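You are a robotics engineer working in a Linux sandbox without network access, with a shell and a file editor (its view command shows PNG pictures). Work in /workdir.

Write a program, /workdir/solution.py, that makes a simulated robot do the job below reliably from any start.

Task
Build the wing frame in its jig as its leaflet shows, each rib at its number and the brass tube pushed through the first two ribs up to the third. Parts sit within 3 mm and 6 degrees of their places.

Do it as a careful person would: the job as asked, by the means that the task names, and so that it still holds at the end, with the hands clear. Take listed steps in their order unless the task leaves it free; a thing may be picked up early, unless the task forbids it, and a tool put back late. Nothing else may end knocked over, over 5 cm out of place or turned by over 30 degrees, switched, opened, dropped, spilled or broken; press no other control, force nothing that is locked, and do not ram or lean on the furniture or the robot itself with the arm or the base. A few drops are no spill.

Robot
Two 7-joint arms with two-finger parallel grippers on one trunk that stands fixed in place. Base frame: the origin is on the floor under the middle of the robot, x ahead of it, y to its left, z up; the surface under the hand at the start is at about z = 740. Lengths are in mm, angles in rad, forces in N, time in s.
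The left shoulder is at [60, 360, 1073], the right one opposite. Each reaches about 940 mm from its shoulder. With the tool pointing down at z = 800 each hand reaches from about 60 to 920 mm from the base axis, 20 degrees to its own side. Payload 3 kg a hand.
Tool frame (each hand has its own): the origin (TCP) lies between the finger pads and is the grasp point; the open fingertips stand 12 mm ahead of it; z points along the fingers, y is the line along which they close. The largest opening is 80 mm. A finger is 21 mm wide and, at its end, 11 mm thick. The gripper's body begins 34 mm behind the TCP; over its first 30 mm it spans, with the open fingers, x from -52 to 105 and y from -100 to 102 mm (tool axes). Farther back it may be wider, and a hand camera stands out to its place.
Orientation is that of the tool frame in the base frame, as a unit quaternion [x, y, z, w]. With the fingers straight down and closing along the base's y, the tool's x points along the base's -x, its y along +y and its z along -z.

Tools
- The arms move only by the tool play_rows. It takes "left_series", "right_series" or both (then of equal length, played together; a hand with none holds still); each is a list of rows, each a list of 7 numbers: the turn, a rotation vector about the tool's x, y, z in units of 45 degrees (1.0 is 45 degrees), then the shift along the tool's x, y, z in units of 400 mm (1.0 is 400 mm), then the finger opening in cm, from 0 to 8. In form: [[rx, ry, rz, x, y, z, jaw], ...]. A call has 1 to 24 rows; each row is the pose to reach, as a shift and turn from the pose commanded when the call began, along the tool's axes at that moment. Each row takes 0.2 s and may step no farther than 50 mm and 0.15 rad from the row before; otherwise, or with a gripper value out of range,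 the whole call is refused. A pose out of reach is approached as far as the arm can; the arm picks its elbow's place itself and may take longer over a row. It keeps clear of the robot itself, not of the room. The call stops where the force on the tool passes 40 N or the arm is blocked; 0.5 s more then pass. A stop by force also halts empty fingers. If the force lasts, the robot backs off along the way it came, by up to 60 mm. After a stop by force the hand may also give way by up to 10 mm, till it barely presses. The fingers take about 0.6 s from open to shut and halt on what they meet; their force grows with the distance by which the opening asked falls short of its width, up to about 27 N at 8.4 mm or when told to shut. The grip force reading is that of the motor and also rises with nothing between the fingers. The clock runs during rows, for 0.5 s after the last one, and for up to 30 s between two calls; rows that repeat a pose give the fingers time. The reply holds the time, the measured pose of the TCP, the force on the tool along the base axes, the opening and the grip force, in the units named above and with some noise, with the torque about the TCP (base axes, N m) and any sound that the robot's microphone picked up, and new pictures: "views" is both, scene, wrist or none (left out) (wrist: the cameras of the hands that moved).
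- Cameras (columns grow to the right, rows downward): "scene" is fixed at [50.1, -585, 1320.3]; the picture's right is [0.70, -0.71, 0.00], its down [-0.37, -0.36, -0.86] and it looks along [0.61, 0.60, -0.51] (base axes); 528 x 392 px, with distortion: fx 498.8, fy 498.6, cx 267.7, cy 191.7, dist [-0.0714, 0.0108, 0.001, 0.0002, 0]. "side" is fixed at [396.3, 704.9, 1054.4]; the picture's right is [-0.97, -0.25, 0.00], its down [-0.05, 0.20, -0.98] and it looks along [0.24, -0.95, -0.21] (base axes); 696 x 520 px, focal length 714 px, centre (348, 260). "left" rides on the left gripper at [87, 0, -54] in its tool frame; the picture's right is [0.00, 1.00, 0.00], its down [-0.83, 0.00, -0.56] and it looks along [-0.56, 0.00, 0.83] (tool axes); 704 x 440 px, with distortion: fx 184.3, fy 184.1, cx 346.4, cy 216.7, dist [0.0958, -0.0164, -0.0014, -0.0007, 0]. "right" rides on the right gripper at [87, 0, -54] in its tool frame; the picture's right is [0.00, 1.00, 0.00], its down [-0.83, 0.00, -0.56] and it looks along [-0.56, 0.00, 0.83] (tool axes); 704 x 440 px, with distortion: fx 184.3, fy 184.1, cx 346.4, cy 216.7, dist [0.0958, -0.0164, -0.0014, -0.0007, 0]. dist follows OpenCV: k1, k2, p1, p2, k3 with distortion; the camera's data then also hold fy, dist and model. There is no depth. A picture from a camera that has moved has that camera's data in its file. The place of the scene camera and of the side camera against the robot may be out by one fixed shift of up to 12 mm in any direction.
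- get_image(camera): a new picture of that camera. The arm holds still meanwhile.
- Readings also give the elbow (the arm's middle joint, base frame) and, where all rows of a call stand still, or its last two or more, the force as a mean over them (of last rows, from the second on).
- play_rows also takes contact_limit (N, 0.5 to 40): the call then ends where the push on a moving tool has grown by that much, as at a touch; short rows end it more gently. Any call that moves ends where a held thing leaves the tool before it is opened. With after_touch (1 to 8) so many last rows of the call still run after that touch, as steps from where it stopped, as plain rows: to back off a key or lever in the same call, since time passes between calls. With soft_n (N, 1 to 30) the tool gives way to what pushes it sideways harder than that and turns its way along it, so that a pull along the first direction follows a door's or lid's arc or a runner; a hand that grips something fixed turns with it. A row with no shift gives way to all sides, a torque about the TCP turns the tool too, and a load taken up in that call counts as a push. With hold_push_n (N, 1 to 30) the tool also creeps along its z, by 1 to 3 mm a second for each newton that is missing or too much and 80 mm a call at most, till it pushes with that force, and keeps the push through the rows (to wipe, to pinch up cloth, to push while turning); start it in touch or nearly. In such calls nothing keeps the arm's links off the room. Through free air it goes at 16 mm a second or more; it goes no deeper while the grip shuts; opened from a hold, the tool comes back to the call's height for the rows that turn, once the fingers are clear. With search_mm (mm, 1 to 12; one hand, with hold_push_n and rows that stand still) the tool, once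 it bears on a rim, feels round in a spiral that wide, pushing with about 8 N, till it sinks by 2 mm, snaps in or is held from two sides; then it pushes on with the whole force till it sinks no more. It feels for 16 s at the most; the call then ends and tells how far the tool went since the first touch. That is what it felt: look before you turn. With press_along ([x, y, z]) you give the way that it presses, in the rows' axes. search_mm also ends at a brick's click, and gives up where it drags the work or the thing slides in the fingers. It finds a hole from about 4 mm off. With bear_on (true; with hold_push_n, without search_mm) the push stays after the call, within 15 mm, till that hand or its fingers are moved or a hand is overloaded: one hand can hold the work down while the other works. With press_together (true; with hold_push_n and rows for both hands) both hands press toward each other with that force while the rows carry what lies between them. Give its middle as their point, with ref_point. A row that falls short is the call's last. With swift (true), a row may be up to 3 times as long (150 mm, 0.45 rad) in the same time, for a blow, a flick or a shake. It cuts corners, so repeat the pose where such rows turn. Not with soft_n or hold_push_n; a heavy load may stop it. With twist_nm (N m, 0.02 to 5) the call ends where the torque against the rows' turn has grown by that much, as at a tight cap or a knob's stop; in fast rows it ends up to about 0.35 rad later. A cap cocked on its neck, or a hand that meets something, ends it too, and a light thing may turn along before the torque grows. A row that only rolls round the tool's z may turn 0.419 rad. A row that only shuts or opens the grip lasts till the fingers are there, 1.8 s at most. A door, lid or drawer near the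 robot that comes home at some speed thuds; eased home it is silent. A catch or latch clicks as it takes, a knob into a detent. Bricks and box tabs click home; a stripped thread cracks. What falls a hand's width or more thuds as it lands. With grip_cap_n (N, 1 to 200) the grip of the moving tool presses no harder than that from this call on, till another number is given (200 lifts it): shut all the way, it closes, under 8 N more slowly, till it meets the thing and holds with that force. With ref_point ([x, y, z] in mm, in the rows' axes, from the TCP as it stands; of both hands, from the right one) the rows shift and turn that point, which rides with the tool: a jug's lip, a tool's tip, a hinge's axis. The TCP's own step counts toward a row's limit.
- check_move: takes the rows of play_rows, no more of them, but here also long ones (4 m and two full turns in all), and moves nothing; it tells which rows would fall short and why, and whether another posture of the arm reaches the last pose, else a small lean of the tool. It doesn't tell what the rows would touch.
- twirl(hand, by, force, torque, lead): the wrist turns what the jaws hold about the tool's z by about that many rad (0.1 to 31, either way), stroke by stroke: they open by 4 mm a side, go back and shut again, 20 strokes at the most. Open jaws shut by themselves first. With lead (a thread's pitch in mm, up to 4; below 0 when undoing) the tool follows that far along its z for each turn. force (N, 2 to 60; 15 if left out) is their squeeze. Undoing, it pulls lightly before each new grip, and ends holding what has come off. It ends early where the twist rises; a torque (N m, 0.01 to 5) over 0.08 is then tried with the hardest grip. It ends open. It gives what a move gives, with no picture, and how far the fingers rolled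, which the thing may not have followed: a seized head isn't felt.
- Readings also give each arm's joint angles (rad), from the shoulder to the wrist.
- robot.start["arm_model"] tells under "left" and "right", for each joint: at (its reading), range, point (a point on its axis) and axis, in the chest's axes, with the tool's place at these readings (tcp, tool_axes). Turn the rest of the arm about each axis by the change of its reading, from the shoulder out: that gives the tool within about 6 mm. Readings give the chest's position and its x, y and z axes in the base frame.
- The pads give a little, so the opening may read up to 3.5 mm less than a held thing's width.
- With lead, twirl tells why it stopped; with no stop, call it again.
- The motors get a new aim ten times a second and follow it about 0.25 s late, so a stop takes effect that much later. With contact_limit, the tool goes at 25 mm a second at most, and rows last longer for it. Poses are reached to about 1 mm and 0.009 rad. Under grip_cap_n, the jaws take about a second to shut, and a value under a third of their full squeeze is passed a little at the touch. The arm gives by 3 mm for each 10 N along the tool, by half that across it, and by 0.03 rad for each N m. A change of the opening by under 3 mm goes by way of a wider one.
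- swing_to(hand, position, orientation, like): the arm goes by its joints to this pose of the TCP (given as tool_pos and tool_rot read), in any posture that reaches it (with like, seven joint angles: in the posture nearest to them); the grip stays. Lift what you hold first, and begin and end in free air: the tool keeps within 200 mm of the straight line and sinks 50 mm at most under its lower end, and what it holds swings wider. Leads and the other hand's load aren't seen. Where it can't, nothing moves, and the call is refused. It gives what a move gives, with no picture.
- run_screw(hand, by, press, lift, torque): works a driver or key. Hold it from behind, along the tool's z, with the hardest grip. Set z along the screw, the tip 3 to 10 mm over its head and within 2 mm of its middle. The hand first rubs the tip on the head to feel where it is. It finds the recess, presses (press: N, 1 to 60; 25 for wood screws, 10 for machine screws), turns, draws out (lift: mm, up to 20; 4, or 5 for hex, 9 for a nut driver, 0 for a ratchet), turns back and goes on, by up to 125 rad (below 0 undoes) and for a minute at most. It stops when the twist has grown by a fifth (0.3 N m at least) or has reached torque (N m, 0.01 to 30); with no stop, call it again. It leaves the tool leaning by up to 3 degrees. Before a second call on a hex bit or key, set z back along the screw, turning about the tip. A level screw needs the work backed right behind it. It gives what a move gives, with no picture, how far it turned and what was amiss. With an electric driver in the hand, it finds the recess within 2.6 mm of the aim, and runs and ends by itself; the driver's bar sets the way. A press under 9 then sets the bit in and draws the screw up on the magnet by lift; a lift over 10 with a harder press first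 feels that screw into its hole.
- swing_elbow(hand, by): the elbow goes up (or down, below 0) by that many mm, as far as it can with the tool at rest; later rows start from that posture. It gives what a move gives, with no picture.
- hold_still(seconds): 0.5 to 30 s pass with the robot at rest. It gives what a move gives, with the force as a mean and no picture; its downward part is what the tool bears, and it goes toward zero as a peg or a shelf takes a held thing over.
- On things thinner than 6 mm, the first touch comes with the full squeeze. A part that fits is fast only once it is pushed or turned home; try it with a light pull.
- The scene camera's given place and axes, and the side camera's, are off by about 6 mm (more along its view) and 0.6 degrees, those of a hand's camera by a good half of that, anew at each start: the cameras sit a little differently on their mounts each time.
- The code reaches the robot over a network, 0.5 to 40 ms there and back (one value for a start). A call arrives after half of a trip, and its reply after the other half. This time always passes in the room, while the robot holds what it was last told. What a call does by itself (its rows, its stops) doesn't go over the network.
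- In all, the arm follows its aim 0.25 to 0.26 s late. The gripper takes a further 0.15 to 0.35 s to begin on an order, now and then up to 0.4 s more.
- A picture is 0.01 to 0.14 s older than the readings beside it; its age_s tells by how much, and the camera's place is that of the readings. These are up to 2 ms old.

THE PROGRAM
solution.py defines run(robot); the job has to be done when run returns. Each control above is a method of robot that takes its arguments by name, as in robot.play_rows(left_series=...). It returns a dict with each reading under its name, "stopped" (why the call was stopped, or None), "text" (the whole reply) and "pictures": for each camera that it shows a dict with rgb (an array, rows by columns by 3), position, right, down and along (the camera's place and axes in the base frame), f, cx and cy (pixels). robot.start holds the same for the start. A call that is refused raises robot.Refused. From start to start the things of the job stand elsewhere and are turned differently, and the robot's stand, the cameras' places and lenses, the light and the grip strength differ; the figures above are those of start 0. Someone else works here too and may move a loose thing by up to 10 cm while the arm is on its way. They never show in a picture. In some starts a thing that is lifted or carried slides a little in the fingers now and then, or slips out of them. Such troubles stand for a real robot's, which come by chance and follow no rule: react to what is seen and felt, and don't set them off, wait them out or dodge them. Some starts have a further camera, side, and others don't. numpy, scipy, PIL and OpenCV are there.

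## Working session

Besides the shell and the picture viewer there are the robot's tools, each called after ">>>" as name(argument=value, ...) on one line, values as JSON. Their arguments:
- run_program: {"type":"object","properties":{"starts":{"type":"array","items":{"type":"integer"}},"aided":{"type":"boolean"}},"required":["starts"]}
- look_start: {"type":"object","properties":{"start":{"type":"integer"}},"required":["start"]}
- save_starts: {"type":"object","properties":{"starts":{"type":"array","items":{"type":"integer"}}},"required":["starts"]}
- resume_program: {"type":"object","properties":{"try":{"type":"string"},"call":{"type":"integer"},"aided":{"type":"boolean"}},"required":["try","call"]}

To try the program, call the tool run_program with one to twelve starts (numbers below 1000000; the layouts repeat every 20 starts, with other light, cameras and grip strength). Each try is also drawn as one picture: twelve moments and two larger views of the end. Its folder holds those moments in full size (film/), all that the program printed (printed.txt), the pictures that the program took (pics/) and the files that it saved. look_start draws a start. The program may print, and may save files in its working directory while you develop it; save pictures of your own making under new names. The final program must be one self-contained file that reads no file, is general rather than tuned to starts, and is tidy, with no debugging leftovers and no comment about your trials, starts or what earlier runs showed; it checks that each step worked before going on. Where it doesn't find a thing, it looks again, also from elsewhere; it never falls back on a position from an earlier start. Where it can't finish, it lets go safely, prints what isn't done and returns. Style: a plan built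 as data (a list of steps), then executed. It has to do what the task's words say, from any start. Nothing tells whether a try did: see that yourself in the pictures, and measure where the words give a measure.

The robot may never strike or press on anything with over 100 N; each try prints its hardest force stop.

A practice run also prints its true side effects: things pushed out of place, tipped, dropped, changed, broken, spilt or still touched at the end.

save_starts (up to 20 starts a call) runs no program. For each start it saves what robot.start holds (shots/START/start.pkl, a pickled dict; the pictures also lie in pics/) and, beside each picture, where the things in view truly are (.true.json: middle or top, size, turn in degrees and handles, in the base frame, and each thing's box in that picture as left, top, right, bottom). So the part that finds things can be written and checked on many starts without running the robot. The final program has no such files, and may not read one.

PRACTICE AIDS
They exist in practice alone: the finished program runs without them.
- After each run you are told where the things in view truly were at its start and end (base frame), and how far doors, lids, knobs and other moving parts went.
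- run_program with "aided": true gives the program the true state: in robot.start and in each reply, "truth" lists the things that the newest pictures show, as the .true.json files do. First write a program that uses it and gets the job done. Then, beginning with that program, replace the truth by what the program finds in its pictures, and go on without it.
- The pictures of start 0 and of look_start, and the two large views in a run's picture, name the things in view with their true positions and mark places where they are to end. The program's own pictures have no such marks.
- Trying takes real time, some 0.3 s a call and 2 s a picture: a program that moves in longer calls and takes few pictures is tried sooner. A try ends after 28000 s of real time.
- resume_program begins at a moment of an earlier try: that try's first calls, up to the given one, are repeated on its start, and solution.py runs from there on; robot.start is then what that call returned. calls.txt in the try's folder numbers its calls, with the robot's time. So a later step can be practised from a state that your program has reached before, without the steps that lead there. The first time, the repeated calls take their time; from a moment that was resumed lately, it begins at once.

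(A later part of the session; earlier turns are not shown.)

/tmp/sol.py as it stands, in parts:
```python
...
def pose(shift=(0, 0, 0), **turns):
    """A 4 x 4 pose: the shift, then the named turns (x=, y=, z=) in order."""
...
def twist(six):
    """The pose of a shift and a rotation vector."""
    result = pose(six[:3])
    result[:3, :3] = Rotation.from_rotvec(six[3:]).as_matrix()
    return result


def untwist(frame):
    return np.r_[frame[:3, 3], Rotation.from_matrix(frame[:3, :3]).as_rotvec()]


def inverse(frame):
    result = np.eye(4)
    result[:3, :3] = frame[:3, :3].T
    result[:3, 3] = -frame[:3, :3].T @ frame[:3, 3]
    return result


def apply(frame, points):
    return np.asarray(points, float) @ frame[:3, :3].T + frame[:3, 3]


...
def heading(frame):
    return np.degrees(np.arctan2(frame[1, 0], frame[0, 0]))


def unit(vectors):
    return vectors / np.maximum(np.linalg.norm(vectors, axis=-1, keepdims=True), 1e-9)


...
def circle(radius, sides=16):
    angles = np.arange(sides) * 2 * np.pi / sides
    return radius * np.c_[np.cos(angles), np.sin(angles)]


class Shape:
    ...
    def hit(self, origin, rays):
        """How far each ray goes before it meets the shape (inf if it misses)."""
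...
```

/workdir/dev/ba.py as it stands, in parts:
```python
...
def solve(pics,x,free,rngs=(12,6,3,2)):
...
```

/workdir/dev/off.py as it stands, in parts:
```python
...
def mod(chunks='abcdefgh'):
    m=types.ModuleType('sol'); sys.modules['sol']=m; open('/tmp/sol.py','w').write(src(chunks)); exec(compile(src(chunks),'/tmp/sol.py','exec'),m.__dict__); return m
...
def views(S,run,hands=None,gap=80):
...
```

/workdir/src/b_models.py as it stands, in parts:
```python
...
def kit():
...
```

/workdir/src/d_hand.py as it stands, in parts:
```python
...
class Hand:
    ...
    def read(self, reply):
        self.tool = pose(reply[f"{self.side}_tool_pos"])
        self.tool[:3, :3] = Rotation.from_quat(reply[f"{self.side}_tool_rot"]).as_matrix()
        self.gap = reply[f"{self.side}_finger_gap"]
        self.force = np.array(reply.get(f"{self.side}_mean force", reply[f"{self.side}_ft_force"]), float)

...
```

View /workdir/pics/sheet.png

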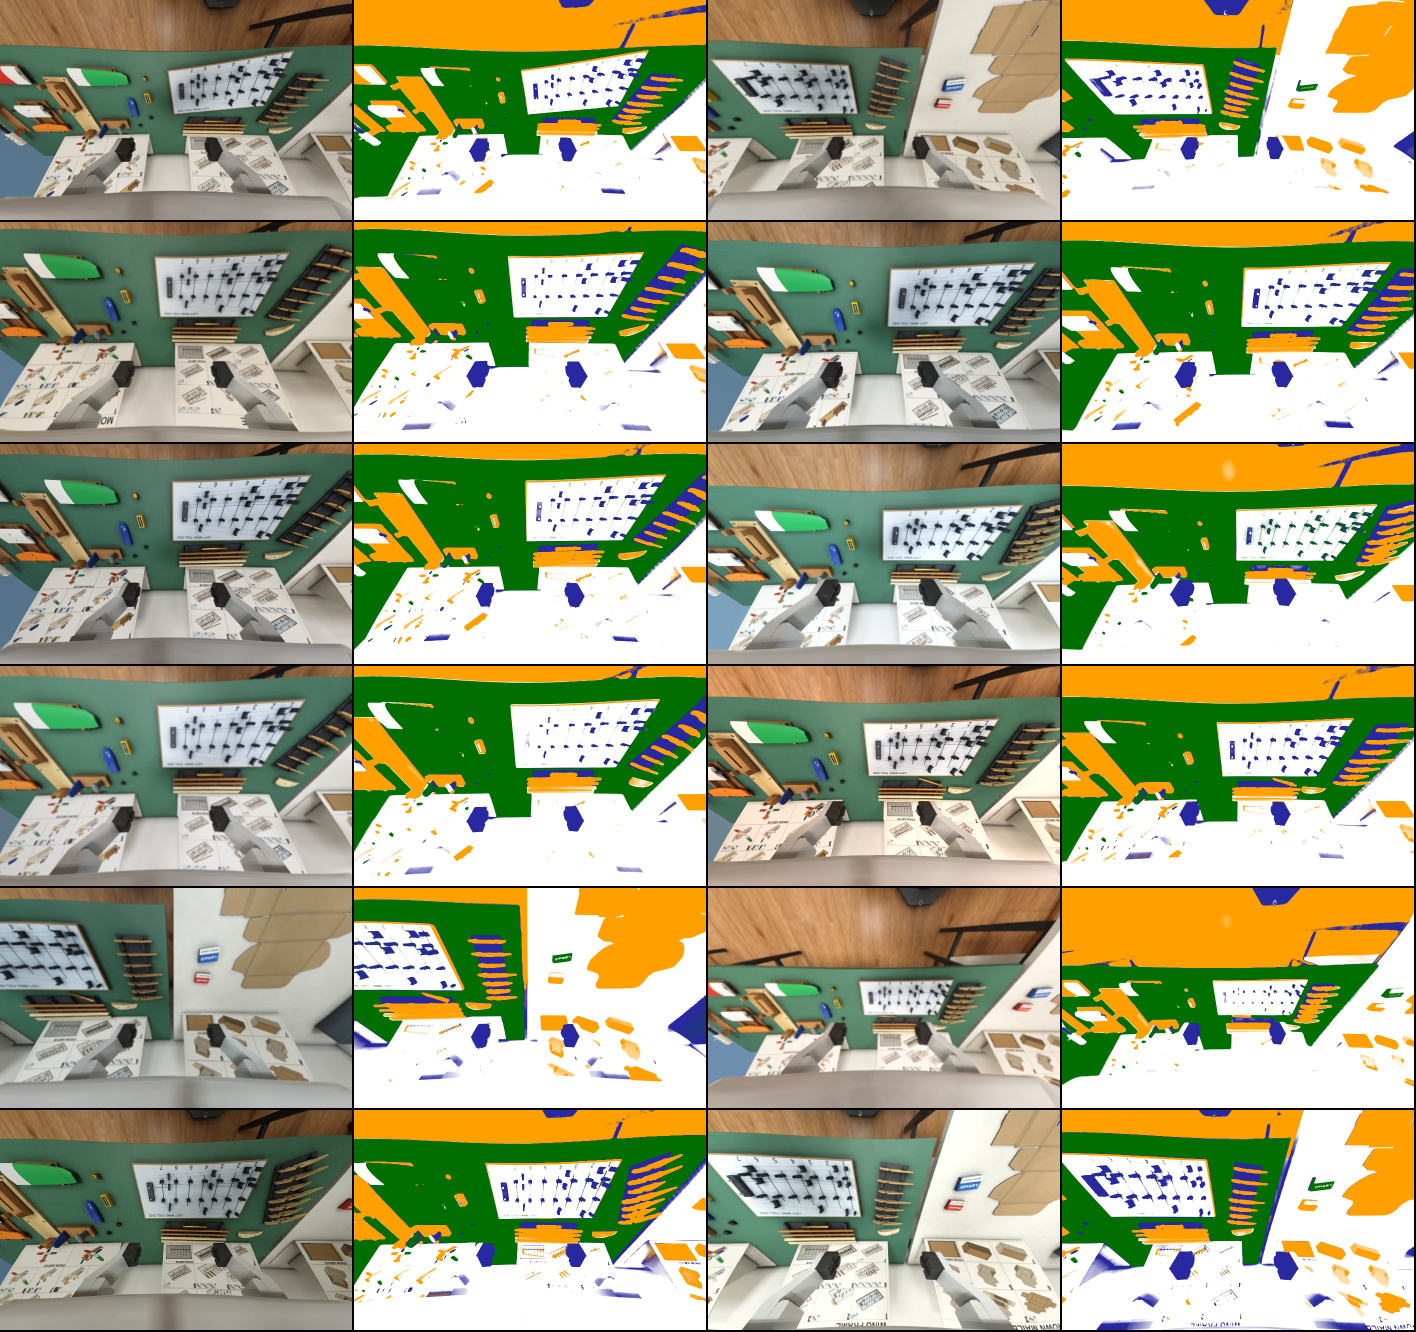

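```bash
cd /workdir && cat > src/c_vision.py <<'E'


# ---------------------------------------------------------------- vision

class View:
    """One picture of a hand's camera."""

    def __init__(self, hand, picture):
        self.hand, self.tool = hand, hand.tool
        self.rgb = np.asarray(picture["rgb"], np.float32)
        self.focal = np.array([picture["f"], picture.get("fy", picture["f"])])
        self.centre = np.array([picture["cx"], picture["cy"]])
        self.dist = picture.get("dist", np.zeros(5))
        self.given = pose(picture["position"])
        self.given[:3, :3] = np.transpose([picture["right"], picture["down"], picture["along"]])
        self.clear = np.zeros(self.rgb.shape[:2], np.uint8)
        self.clear[6:-66, 6:-6] = 1
        for piece in fingers_as_seen(hand.gap):
            outline = cv2.convexHull(np.int32(self.project(apply(self.tool, piece)).round()))
            cv2.fillConvexPoly(self.clear, outline, 0)
            cv2.polylines(self.clear, [outline], True, 0, 1 if hand.gap < 40 else 12)

    @property
    def frame(self):
        return self.given @ self.hand.mount_error

    def project(self, points):
        """The pixels of base-frame points; those out of the lens's range land far outside."""
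        local = apply(inverse(self.frame), points)
        x, y = np.moveaxis(local[..., :2] / np.maximum(local[..., 2:], 1e-3), -1, 0)
        k1, k2, p1, p2, k3 = self.dist
        x, y = np.clip(x, -5, 5), np.clip(y, -5, 5)
        r2 = np.minimum(x * x + y * y, 4.5)
        gain = 1 + r2 * (k1 + r2 * (k2 + r2 * k3))
        bent = (x * gain + 2 * p1 * x * y + p2 * (r2 + 2 * x * x), y * gain + p1 * (r2 + 2 * y * y) + 2 * p2 * x * y)
        return np.stack(bent, -1) * self.focal + self.centre

    def usable(self, pixels):
        """Whether the pixels lie in the picture, clear of the gripper."""
        return sample(self.clear, pixels, order=0) > 0

    @functools.cached_property
    def classes(self):
        """How much each pixel looks like wood, dark plastic and paper; the gripper's body gives the white."""
        white = np.median(self.rgb[-40:-5, 200:-200], axis=(0, 1))
        rgb = cv2.GaussianBlur(self.rgb, (0, 0), 0.6) / white
        red, green, blue = np.moveaxis(rgb, -1, 0)
        level = rgb.mean(2)
        wood = ramp((red - blue) / (0.4 * level + 0.6), 0.09, 0.22) * ramp(red - green, -0.08, -0.02)
        plain = np.clip(1 - wood - ramp((green - red) / (level + 0.05), 0.1, 0.22), 0, 1)
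        light = ramp(level, 0.45, 0.65)
        return np.dstack([wood, plain * (1 - light), plain * light]).astype(np.float32)


def ramp(values, low, high):
    return np.clip((values - low) / (high - low), 0, 1)


def sample(image, pixels, order=1):
    return map_coordinates(image, [pixels[..., 1], pixels[..., 0]], order=order)


def overhead(views, mix, points):
    """The mix of classes that the views show on a level grid of points, the steep and near views counting most."""
    total, weights = 0.0, 1e-12
    for view in views:
        pixels = view.project(points).astype(np.float32)
        sight = view.frame[:3, 3] - points
        weight = sight[..., 2] ** 4 / np.sum(sight ** 2, -1) ** 3
        weight *= cv2.remap(view.clear, pixels, None, cv2.INTER_NEAREST)
        total += weight * cv2.remap(view.classes @ np.float32(mix), pixels, None, cv2.INTER_LINEAR)
        weights += weight
    return total / weights


def outline_of(points):
    """The lines (normal and offset) round the points as seen from above."""
    return ConvexHull(points[:, :2]).equations


def stencil(corners, cell):
    """Points and weights that add up to 1 on a footprint and 0 around it; the ends count as much as the middle."""
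    low, high = corners[:, :2].min(0), corners[:, :2].max(0)
    axes = [np.arange(a - 5 * cell, b + 5 * cell, cell / 2) for a, b in zip(low, high)]
    points = np.stack(np.meshgrid(*axes), -1).reshape(-1, 2)
    lines = outline_of(corners)
    outside = (points @ lines[:, :2].T + lines[:, 2]).max(1)
    long = np.argmax(high - low)
    along = points[:, long] - (low + high)[long] / 2
    beyond = np.abs(along) - (high - low)[long] / 2
    abreast = (points[:, 1 - long] > low[1 - long]) & (points[:, 1 - long] < high[1 - long])
    inside, ring = outside < 0, (outside > 1.5 * cell) & (outside < 4.5 * cell)
    weights = (inside / inside.sum() - (ring & (beyond < 0)) / np.sum(ring & (beyond < 0))) / 3
    for end in (along < 0, along > 0):
        within, past = inside & end & (beyond > -4 * cell), ring & end & abreast & (beyond > 0)
        weights += (within / within.sum() - past / past.sum()) / 3
    return points[weights != 0], weights[weights != 0]


def search(views, corners, mix, centre, span, yaws, cell=1.5, taken=()):
    """The best place (score, pose) for a footprint within the span of the centre, whose z is the height to look at.

    The outlines in taken belong to other things and are blanked out.
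    """
    points, weights = stencil(corners, cell)
    radius = int(np.linalg.norm(points, axis=1).max() / cell) + 2
    counts = np.ceil(np.broadcast_to(span, 2) / cell).astype(int)
    xs, ys = (middle + cell * np.arange(-count - radius, count + radius + 1) for middle, count in zip(centre, counts))
    grid = np.stack(np.broadcast_arrays(xs[None], ys[:, None], centre[2]), -1)
    seen = overhead(views, mix, grid).astype(np.float32)
    for other in taken:
        outline = cv2.convexHull(np.int32(((other[:, :2] - (xs[0], ys[0])) / cell).round()))
        cv2.fillConvexPoly(seen, outline, 0)
        cv2.polylines(seen, [outline], True, 0, 2)
    best = (-np.inf, None)
    for yaw in yaws:
        cells = np.int32((points @ pose(z=yaw)[:2, :2].T / cell).round()) + radius
        kernel = np.zeros((2 * radius + 1,) * 2, np.float32)
        np.add.at(kernel, (cells[:, 1], cells[:, 0]), weights)
        _, score, _, (column, row) = cv2.minMaxLoc(cv2.matchTemplate(seen, kernel, cv2.TM_CCORR))
        if score > best[0]:
            best = (score, pose(grid[row + radius, column + radius], z=yaw))
    return best


def outline_samples(view, thing, others):
    """The thing's edges that stand out against the background: points and directions across them, in its frame."""
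    shape, eye = thing.shape, apply(inverse(thing.pose), view.frame[:3, 3])
    sight = shape.points - eye
    facing = np.einsum("ijk,ik->ij", shape.normals, unit(sight))
    rim = (facing[:, 0] * facing[:, 1] < 0) & view.usable(view.project(apply(thing.pose, shape.points)))
    points, sight = shape.points[rim], sight[rim]
    across = unit(np.cross(shape.tangents[rim], sight))
    across *= np.sign(np.einsum("ik,ijk->i", across, shape.normals[rim]))[:, None]
    distance = np.linalg.norm(sight, axis=1)
    pixel = across * distance[:, None] / (1.2 * view.focal[0])
    free = np.isfinite(shape.hit(eye, unit(sight - 1.2 * pixel)))
    for steps in (0.3, 2.5):
        free &= np.isinf(shape.hit(eye, unit(sight + steps * pixel)))
    free &= shape.hit(eye, unit(sight - 0.05 * pixel)) > distance - 1.5
    points, across, tangents, pixel, distance = (a[free] for a in (points, across, shape.tangents[rim], pixel, distance))
    free = np.ones(len(points), bool)
    for other in others:
        into = inverse(other.pose) @ thing.pose
        for steps in (-2, 2.5):
            met = other.bulk.hit(apply(into, eye), unit(points + steps * pixel - eye) @ into[:3, :3].T)
            free &= np.isinf(met) if other.colour == thing.colour and steps > 0 else met > distance - 1.5
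    return points[free], across[free], tangents[free]


def printed_samples(view, thing, others):
    """The points of the thing's printed lines that nothing covers."""
    points, tangents = thing.lines[:, 0], thing.lines[:, 1]
    across = np.cross(tangents, (0, 0, 1))
    free = view.usable(view.project(apply(thing.pose, points)))
    for other in (thing, *others):
        into = inverse(other.pose) @ thing.pose
        eye = apply(inverse(other.pose), view.frame[:3, 3])
        for side in (-2.5, 2.5):
            sight = apply(into, points[free] + side * across[free]) - eye
            free[free] = other.bulk.hit(eye, unit(sight)) > np.linalg.norm(sight, axis=1) - 1
    return points[free], across[free], tangents[free]


def find_edges(view, thing, samples, reach, printed):
    """Looks across each sample for the picture's edge or line, as far as reach pixels.

    Gives the points that were in sight, the pixels found, the directions across them, and which were found.
    """
    points, across, tangents = samples
    pixels, ahead, aside = (view.project(apply(thing.pose, points + 0.1 * step)) for step in (0, tangents, across))
    normals = unit(ahead - pixels) @ [[0, 1], [-1, 0]]
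    normals *= np.sign(np.sum((aside - pixels) * normals, 1))[:, None]
    seen = view.usable(pixels + 2.5 * normals) & view.usable(pixels - 2.5 * normals)
    points, pixels, normals = points[seen], pixels[seen], normals[seen]
    offsets = np.arange(-reach - 5, reach + 5.1, 0.25)
    profiles = sample(view.rgb @ np.float32(thing.colour), pixels[:, None] + normals[:, None] * offsets[:, None])
    if printed:
        strength, least = -gaussian_filter1d(profiles, 6, order=2) * 36, 1.5
    else:
        strength, least = -gaussian_filter1d(profiles, 3.5, order=1) * 4, 3.5
    peaks = np.zeros_like(strength)
    inner = strength[:, 1:-1]
    peaks[:, 1:-1] = inner * ((inner >= strength[:, :-2]) & (inner > strength[:, 2:]))
    best = np.argmax(peaks * (np.abs(offsets) <= reach) * (1 - 0.5 * np.abs(offsets) / reach), 1).clip(1, len(offsets) - 2)
    before, peak, after = (strength[np.arange(len(best)), best + k] for k in (-1, 0, 1))
    offset = offsets[best] + 0.125 * (before - after) / np.minimum(before - 2 * peak + after, -1e-6)
    return points, pixels + normals * offset[:, None], normals, (peak > least) & (np.abs(offset) <= reach)


def fit(views, thing, spread, others=(), reaches=(6, 3, 2), calibrate=False):
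    """Moves the thing's pose till its edges lie on the pictures'; gives the share of them that then do.

    spread: how far the pose may be off, in mm along and degrees about the thing's axes. With calibrate,
    the views are of one hand and the error of its camera's mount is found as well.
    """
    start, swell = thing.pose, 0.0
    firmness = 1 / np.r_[spread[:3], np.radians(spread[3:]), 0.15, np.r_[5, 5, 5, 0.01, 0.01, 0.01][:6 * calibrate]]
    share = 0.0
    for reach in reaches:
        found = [(view, False, *find_edges(view, thing, outline_samples(view, thing, others), reach, False))
                 for view in views]
        if thing.lines is not None:
            found += [(view, True, *find_edges(view, thing, printed_samples(view, thing, others), reach, True))
                      for view in views]
        for _ in range(4):
            slopes, misses, hits = [], [], []
            for view, printed, points, pixels, normals, good in found:
                placed = apply(thing.pose, points)
                now = view.project(placed)
                slope = np.stack([np.sum((view.project(placed + step) - now) * normals, 1) for step in 0.01 * np.eye(3)], 1) / 0.01
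                own, lens = slope @ thing.pose[:3, :3], slope @ view.frame[:3, :3]
                columns = [own, np.cross(points, own), np.full((len(points), 1), 1.0 - printed)]
                if calibrate:
                    columns += [-lens, -np.cross(apply(inverse(view.frame), placed), lens)]
                slopes.append(np.hstack(columns))
                misses.append(np.sum((pixels - now) * normals, 1) - swell * (not printed))
                hits.append(good)
            slopes, misses, hits = map(np.concatenate, (slopes, misses, hits))
            weights = hits / (1 + (misses / (reach / 4)) ** 2)
            off = np.r_[untwist(inverse(start) @ thing.pose), swell, untwist(views[0].hand.mount_error)[:6 * calibrate]]
            step = np.linalg.solve(slopes.T * weights @ slopes + np.diag(firmness ** 2),
                                   slopes.T @ (weights * misses) - firmness ** 2 * off)
            thing.pose = thing.pose @ twist(step[:6])
            swell += step[6]
            if calibrate:
                views[0].hand.mount_error = views[0].hand.mount_error @ twist(step[7:])
        share = np.sum(hits & (np.abs(misses) < 1.0)) / (len(misses) + 5)
    return share
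E
python - <<'E'
s=open('/workdir/src/b_models.py').read()
s+='''

def fingers_as_seen(opening):
    """The fingers' pads and shanks as the camera sees them."""
    pad = [(0, 10), (14, 10), (16, -9), (0, -9)]
    shank = [(5, -6), (17, -4), (28, -22), (28, -40), (12, -40), (12, -22)]
    return [np.array([(x, side * (opening / 2 + y), z) for x in (-11, 11) for y, z in outline])
            for side in (-1, 1) for outline in (pad, shank)]
'''
open('/workdir/src/b_models.py','w').write(s)
E
cat >> dev/off.py <<'E'
def overlay(S,v,things,others=(),sc=2,mask=False):
    im=cv2.resize((255*(v.rgb/255.)**0.75).astype(np.uint8),None,fx=sc,fy=sc,interpolation=cv2.INTER_CUBIC)
    if mask:
        m=cv2.resize(v.clear,None,fx=sc,fy=sc,interpolation=cv2.INTER_NEAREST); im[m==0]=(im[m==0]*[1,.6,1]).astype(np.uint8)
    for t in things:
        smp=S.outline_samples(v,t,[o for o in others if o is not t]); p,px,n,g=S.find_edges(v,t,smp,2,False)
        uv=v.project(S.apply(t.pose,p)); g=g&(abs(np.sum((px-uv)*n,1))<1)
        for u,k in zip(uv,g): cv2.circle(im,tuple(np.round((u+.5)*sc-.5).astype(int)),1,(0,255,255) if k else (255,0,0),-1)
    return im
E
cat > dev/t13.py <<'E'
from off import *
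S=mod('abc'); K=S.kit(); ims=[]
for run in ('runs/009_start13','runs/009_start16'):
    V=views(S,run); J=K['jig']
    t=time.time(); R=[v for v in V if v.hand.side=='right']; L=[v for v in V if v.hand.side=='left']
    sc,P=S.search(R[:3],J.bulk.corners,(0,.5,1),(650,-100,754),(200,250),range(-90,90,2),cell=3); print(sc,P[:3,3],S.heading(P),time.time()-t)
    J.pose=P
    for H in (R,L):
        t=time.time(); print(S.fit(H,J,(10,10,10,.3,.3,3),reaches=(10,6,3,2),calibrate=True),time.time()-t,J.pose[:3,3],np.degrees(S.untwist(J.pose)[3:]),S.untwist(H[0].hand.mount_error)*[1,1,1,57,57,57])
        P=J.pose
        for v in H:
            s=S.fit([v],J,(2,2,2,.1,.1,.5),reaches=(3,2)); print('   ',v.name,round(s,2),S.untwist(S.inverse(P)@J.pose)*[1,1,1,57,57,57]); J.pose=P
        ims.append(overlay(S,H[4],[J],sc=1,mask=True))
grid(ims,2)
E
python dev/t13.py
```

```text
Traceback (most recent call last):
  File "/workdir/dev/t13.py", line 4, in <module>
    V=views(S,run); J=K['jig']
  File "/workdir/dev/off.py", line 17, in views
    v=S.View(hands[side],p); v.tool=v.given@S.inverse(M); v.name=n; out.append(v)
  File "/tmp/sol.py", line 315, in __init__
    outline = cv2.convexHull(np.int32(self.project(apply(self.tool, piece)).round()))
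                                                   ~~~~~^^^^^^^^^^^^^^^^^^
  File "/tmp/sol.py", line 53, in apply
    return np.asarray(points, float) @ frame[:3, :3].T + frame[:3, 3]
                                       ~~~~~^^^^^^^^
TypeError: 'NoneType' object is not subscriptable
```

View /workdir/pics/sheet.png

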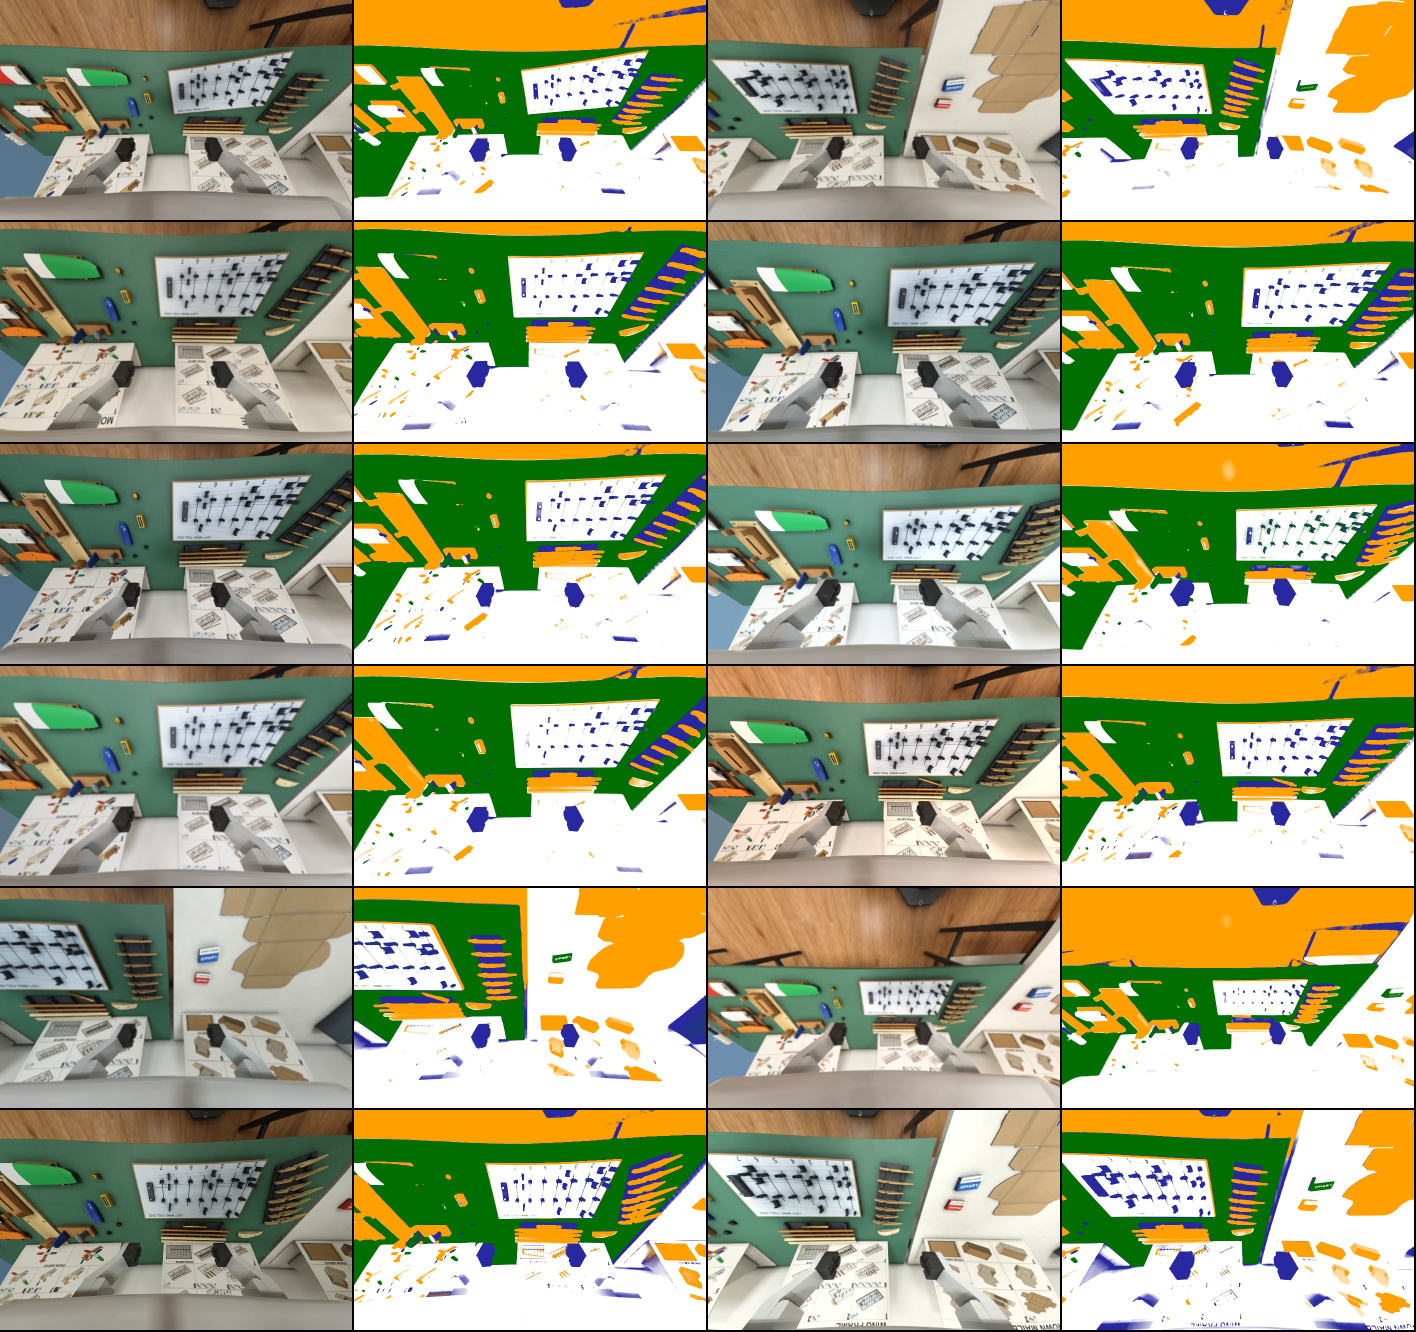

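```bash
cd /workdir && ls . src dev runs && cat src/a_geometry.py src/b_models.py
```

```text
.:
all.txt
dev
pics
runs
shots
solution.py
src
start0

dev:
V.pkl
W.pkl
ba.py
ba2.py
base.py
fitdims.py
geo.py
h2.py
hviews.pkl
jigviews.pkl
off.py
ortho.py
rect.py
sheet.py
survey_hook.py
t1.py
t10.py
t11.py
t12.py
t13.py
t2.py
t3.py
t4.py
t5.py
t6.py
t7.py
t8.py
t9.py

runs:
002_start0
003_start0
004_start0
005_start0
006_start0
009_start1
009_start13
009_start16
010_start1
011_start1
012_start1

src:
a_geometry.py
b_models.py
c_vision.py
d_hand.py
"""Builds the model wing frame in its jig, following the leaflet.

Every thing on the bench is modelled as convex pieces. The hand cameras find
the things by fitting those models to the edges in their pictures; the same
models give the clearances for each grip. Lengths are in mm, and angles in
degrees unless they are part of a rotation vector.
"""
import functools
import itertools
from dataclasses import dataclass

import cv2
import numpy as np
from scipy.ndimage import gaussian_filter1d, map_coordinates
from scipy.spatial import ConvexHull
from scipy.spatial.transform import Rotation


class Setback(Exception):
    """A step did not work out; it can be tried again after a new look."""


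# ---------------------------------------------------------------- geometry

def pose(shift=(0, 0, 0), **turns):
    """A 4 x 4 pose: the shift, then the named turns (x=, y=, z=) in order."""
    result = np.eye(4)
    for axis, angle in turns.items():
        result[:3, :3] = result[:3, :3] @ Rotation.from_euler(axis, angle, degrees=True).as_matrix()
    result[:3, 3] = shift
    return result


def twist(six):
    """The pose of a shift and a rotation vector."""
    result = pose(six[:3])
    result[:3, :3] = Rotation.from_rotvec(six[3:]).as_matrix()
    return result


def untwist(frame):
    return np.r_[frame[:3, 3], Rotation.from_matrix(frame[:3, :3]).as_rotvec()]


def inverse(frame):
    result = np.eye(4)
    result[:3, :3] = frame[:3, :3].T
    result[:3, 3] = -frame[:3, :3].T @ frame[:3, 3]
    return result


def apply(frame, points):
    return np.asarray(points, float) @ frame[:3, :3].T + frame[:3, 3]


def moved(frame, shift):
    """The pose shifted along the base axes."""
    return pose(shift) @ frame


def between(first, second, share):
    """The pose that lies this share of the way from the first to the second."""
    return first @ twist(untwist(inverse(first) @ second) * share)


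def heading(frame):
    return np.degrees(np.arctan2(frame[1, 0], frame[0, 0]))


def unit(vectors):
    return vectors / np.maximum(np.linalg.norm(vectors, axis=-1, keepdims=True), 1e-9)


def box(xs, ys, zs):
    return np.array(list(itertools.product(xs, ys, zs)), float)


def prism(outline, ys):
    """An outline in x and z, drawn out along y."""
    return np.array([(x, y, z) for y in ys for x, z in outline], float)


def circle(radius, sides=16):
    angles = np.arange(sides) * 2 * np.pi / sides
    return radius * np.c_[np.cos(angles), np.sin(angles)]


class Shape:
    """Convex pieces, with points sampled along their edges."""

    def __init__(self, pieces, spacing=2.5):
        faces, samples = [], []
        for corners in pieces:
            planes = []
            for plane in ConvexHull(corners).equations:
                if not any(np.allclose(plane, known, atol=1e-5) for known in planes):
                    planes.append(plane)
            planes = np.array(planes)
            faces.append(planes)
            touching = np.abs(corners @ planes[:, :3].T + planes[:, 3]) < 1e-3
            for a, b in itertools.combinations(range(len(corners)), 2):
                shared = np.flatnonzero(touching[a] & touching[b])
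                if len(shared) == 2:
                    edge = corners[b] - corners[a]
                    length = np.linalg.norm(edge)
                    count = int(np.clip(length / spacing, min(3, np.ceil(length / 1.5)), 60))
                    samples += [np.vstack([corners[a] + edge * (i + 0.5) / count, edge / length,
                                           planes[shared, :3]]) for i in range(count)]
        samples = np.array(samples)
        self.points, self.tangents, self.normals = samples[:, 0], samples[:, 1], samples[:, 2:]
        self.planes = np.tile([0.0, 0, 0, -1], (len(faces), max(map(len, faces)), 1))
        for row, planes in zip(self.planes, faces):
            row[:len(planes)] = planes
        self.corners = np.vstack(pieces)
        self.centres = np.array([(p.min(0) + p.max(0)) / 2 for p in pieces])
        self.radii = np.array([np.linalg.norm(np.ptp(p, axis=0)) / 2 for p in pieces])

    def hit(self, origin, rays):
        """How far each ray goes before it meets the shape (inf if it misses)."""
        towards = self.centres - origin
        aside = np.sum(towards ** 2, 1) - (rays @ towards.T) ** 2
        ray, piece = np.nonzero(aside < self.radii ** 2)
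        planes = self.planes[piece]
        rate = np.einsum("ijk,ik->ij", planes[..., :3], rays[ray]) + 1e-12
        crossing = -(planes[..., :3] @ origin + planes[..., 3]) / rate
        enter = np.where(rate < 0, crossing, -np.inf).max(1)
        leave = np.where(rate > 0, crossing, np.inf).min(1)
        met = (enter < leave) & (enter > 0)
        distance = np.full(len(rays), np.inf)
        np.minimum.at(distance, ray[met], enter[met])
        return distance

    def clearance(self, points, limit=30.0):
        """About how far the nearest of the points is outside the shape, up to the limit."""
        apart = np.linalg.norm(points[:, None] - self.centres, axis=2) - self.radii
        point, piece = np.nonzero(apart < limit)
        planes = self.planes[piece]
        outside = np.einsum("ijk,ik->ij", planes[..., :3], points[point]) + planes[..., 3]
        outside[~planes[..., :3].any(2)] = -np.inf
        return outside.max(1).min(initial=limit)


# ---------------------------------------------------------------- the kit
#
# The jig's frame lies on its plan sheet: x runs from the leading to the
# trailing edge and y from the tip to the root. Each part's frame has the same
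# directions once the part is in its place.

TABLE = 740.0
BOARD = 14.2
SEAT = 12.4
SPAR_X = -33.5
RIB_YS = 160.0 - 44.0 * np.arange(7)
STRIP_HALF = 147.0
STRIP_Y = 16.8
WEB_TOP = 13.8
TUBE_HOLE = (22.0, 0.0, 9.0)
TUBE_HALF = 50.0
SLOTS = 32.0 * np.arange(-3, 4)

# Colour mixes in which a thing stands out from its surroundings.
WOOD = (1.0, 0.0, -1.0)
DARK = (-0.3, -0.6, -0.1)
PAPER = (0.3, 0.6, 0.1)


@dataclass(eq=False)
class Thing:
    name: str
    kind: str
    shape: Shape
    colour: tuple
    home: np.ndarray = None
    bulk: Shape = None
    lines: np.ndarray = None
    pose: np.ndarray = None

    def __post_init__(self):
        self.bulk = self.bulk or self.shape


def strip_line(root_x, sweep):
    """The place of a strip that moves by sweep along x from one rib to the next."""
    slope = sweep / 44.0
    return pose((root_x + slope * (STRIP_Y - RIB_YS[0]), STRIP_Y, SEAT), z=-np.degrees(np.arctan(slope)))


LEADING_LINE, SPAR_LINE, TRAILING_LINE = strip_line(-74.2, -2), strip_line(SPAR_X, 0), strip_line(71.35, 6)


def cradle(place, half, top):
    """A post with a chamfered slot along its y."""
    outer = half + 3.4
    wall = np.array([(half, 0), (outer, 0), (outer, top), (half + 2, top), (half, top - 2.4)])
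    pieces = [box((-outer, outer), (-3.5, 3.5), (-SEAT, 0))]
    pieces += [prism(wall * (side, 1), (-3.5, 3.5)) for side in (-1, 1)]
    return [apply(place, piece) for piece in pieces]


def jig_model():
    posts = [box((-45.4, 14.3), (-152.4, -134.5), (0, SEAT))]
    for x, y in itertools.product((-49.5, 11.5), RIB_YS):
        posts += cradle(pose((x, y, SEAT), z=90), 2.44, 8.2)
    for line, half, stop in ((LEADING_LINE, 4.47, 8.3), (SPAR_LINE, 4.47, 20.2), (TRAILING_LINE, 8.45, 6.1)):
        for y in (138, 50, -82):
            posts += cradle(line @ pose((0, (y - STRIP_Y) / line[1, 1], 0)), half, 6.2)
        x = apply(line, (0, 150.7, 0))[0]
        posts.append(box((x - 4.85, x + 4.85), (164.6, 170.4), (0, SEAT + stop)))
    pins = [box((x - 2.5, x + 2.5), (-146, -141), (SEAT, SEAT + 12)) for x in (-33.5, 2.5)]
    board = box((-96, 96), (-187, 187), (-BOARD, 0))
    printed = [[(x, y, 0), (1, 0, 0)] for k, y in enumerate(RIB_YS) for x in np.arange(-60 + 1.5 * k, 62 - 6.2 * k, 2)]
    printed += [[(x, y, 0), (0, 1, 0)] for x in (-29.5, -37.5) for y in np.arange(-130, 130, 3)]
    return Thing("jig", "fixture", Shape(posts), DARK, bulk=Shape(posts + pins + [board]), lines=np.array(printed))


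def holder_model():
    pieces = [box((-110, 110), (-43, 43), (0, 5))]
    for y in (-32.5, 30):
        ys = (y - 4.5, y + 4.5)
        pieces.append(box((-106, 106), ys, (5, 12)))
        pieces += [box((x + 2.5 * side, x + 6 * side), ys, (12, 19)) for x in SLOTS for side in (-1, 1)]
    return Thing("rib holder", "fixture", Shape(pieces), DARK)


def rack_model():
    pieces = [box((-58, 58), (-120, 120), (0, 4))]
    pieces += [box((-56, 56), (y - 4, y + 4), (4, 18)) for y in (-110, -35, 35, 110)]
    pieces += [box((x - 1.5, x + 1.5), (y - 4, y + 4), (18, 23)) for x in (-54, -42) for y in (-35, 35)]
    return Thing("stick holder", "fixture", Shape(pieces), DARK)


def leaflet_model():
    """The leaning card; its frame lies in the middle of its foot."""
    card = prism([(0, 0), (140, 265), (150, 265), (10, 0)], (-210, 210))
    return Thing("leaflet", "fixture", Shape([card]), PAPER)


def rib_model(k):
    nose, tail, notch = -35.7 + 2 * k, 96.0 - 6 * k, 4.45
    front = [(nose + 1.2, 0), (nose, 1.2), (-notch, 0)]
    front += [(nose + (-notch - nose) * share, z) for share, z in ((0, 10), (0.25, 13.8), (0.6, 17.3), (1, 20.3))]
    rear = [(tail - 1.2, 0), (tail, 1.2), (notch, 0)]
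    rear += [(notch + (tail - notch) * share, z) for share, z in ((0, 20.1), (0.27, 18.6), (0.6, 13.4), (1, 5))]
    pieces = [prism(front, (-2, 2)), prism(rear, (-2, 2)), box((-notch - 1, notch + 1), (-2, 2), (6.15, WEB_TOP))]
    return Thing(f"rib {k + 1}", "rib", Shape(pieces), WOOD, home=pose((SPAR_X, RIB_YS[k], SEAT)))


def strip_model(name, section, home):
    return Thing(name, "strip", Shape([prism(section, (-STRIP_HALF, STRIP_HALF))]), WOOD, home=home)


def block_model():
    profile = [(0.02, 0), (0, 3), (0, 10), (0.14, 17), (0.31, 19.5), (0.515, 19), (1, 3), (1, 0)]
    sections = [(15, -51.7, 51.3, 1.0), (-2, -47.3, 47.5, 0.95), (-12.6, -36, 37, 0.7), (-14.5, -28, 30, 0.6)]
    corners = [(nose + (tail - nose) * share, y, z * scale) for y, nose, tail, scale in sections for share, z in profile]
    return Thing("tip block", "block", Shape([np.array(corners)]), WOOD, home=pose((-12.4, -145.9, SEAT)))


def tube_model():
    corners = np.vstack([prism(circle(4), (2 - TUBE_HALF, TUBE_HALF - 2)), prism(circle(3), (-TUBE_HALF, TUBE_HALF))])
    home = pose((SPAR_X, RIB_YS[2] + 2 + TUBE_HALF, SEAT)) @ pose(TUBE_HOLE)
    return Thing("tube", "tube", Shape([corners]), WOOD, home=home)


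def kit():
    spar = [(-3.2, 0), (-4, 0.8), (-4, 5.2), (-3.2, 6), (3.2, 6), (4, 5.2), (4, 0.8), (3.2, 0)]
    leading = [(-3, 0), (4, 0), (4, 10), (0, 8.7), (-3, 6.8), (-4, 3.5), (-4, 1.2)]
    trailing = [(-8, 0), (8, 0), (8, 1.9), (-8, 5.5)]
    things = [jig_model(), holder_model(), rack_model(), leaflet_model(), block_model(), tube_model(),
              strip_model("lower spar", spar, SPAR_LINE),
              strip_model("upper spar", spar, moved(SPAR_LINE, (0, 0, WEB_TOP))),
              strip_model("leading edge", leading, LEADING_LINE),
              strip_model("trailing edge", trailing, TRAILING_LINE),
              *map(rib_model, range(7))]
    return {thing.name: thing for thing in things}


@functools.lru_cache(maxsize=None)
def gripper_shape(opening):
    """Fingers, body, camera and wrist in the tool's frame, for a whole-numbered opening."""
    finger = [(0, 12), (11.5, 12), (12.5, 2), (16, -8), (27, -22), (30, -34), (0, -34)]
    pieces = [np.array([(x, side * (opening / 2 + y), z) for x in (-10.5, 10.5) for y, z in finger])
              for side in (-1, 1)]
    pieces.append(box((-33, 33), (-101, 102), (-105, -34)))
    pieces.append(box((-52, 87), (-24, 24), (-105, -44)))
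    pieces.append(prism(circle(20, 8) + (87, -54), (-22, 22)))
    pieces.append(box((-52, 52), (-52, 52), (-230, -105)))
    return Shape(pieces, spacing=6.0)


def fingers_as_seen(opening):
    """The fingers' pads and shanks as the camera sees them."""
    pad = [(0, 10), (14, 10), (16, -9), (0, -9)]
    shank = [(5, -6), (17, -4), (28, -22), (28, -40), (12, -40), (12, -22)]
    return [np.array([(x, side * (opening / 2 + y), z) for x in (-11, 11) for y, z in outline])
            for side in (-1, 1) for outline in (pad, shank)]
```

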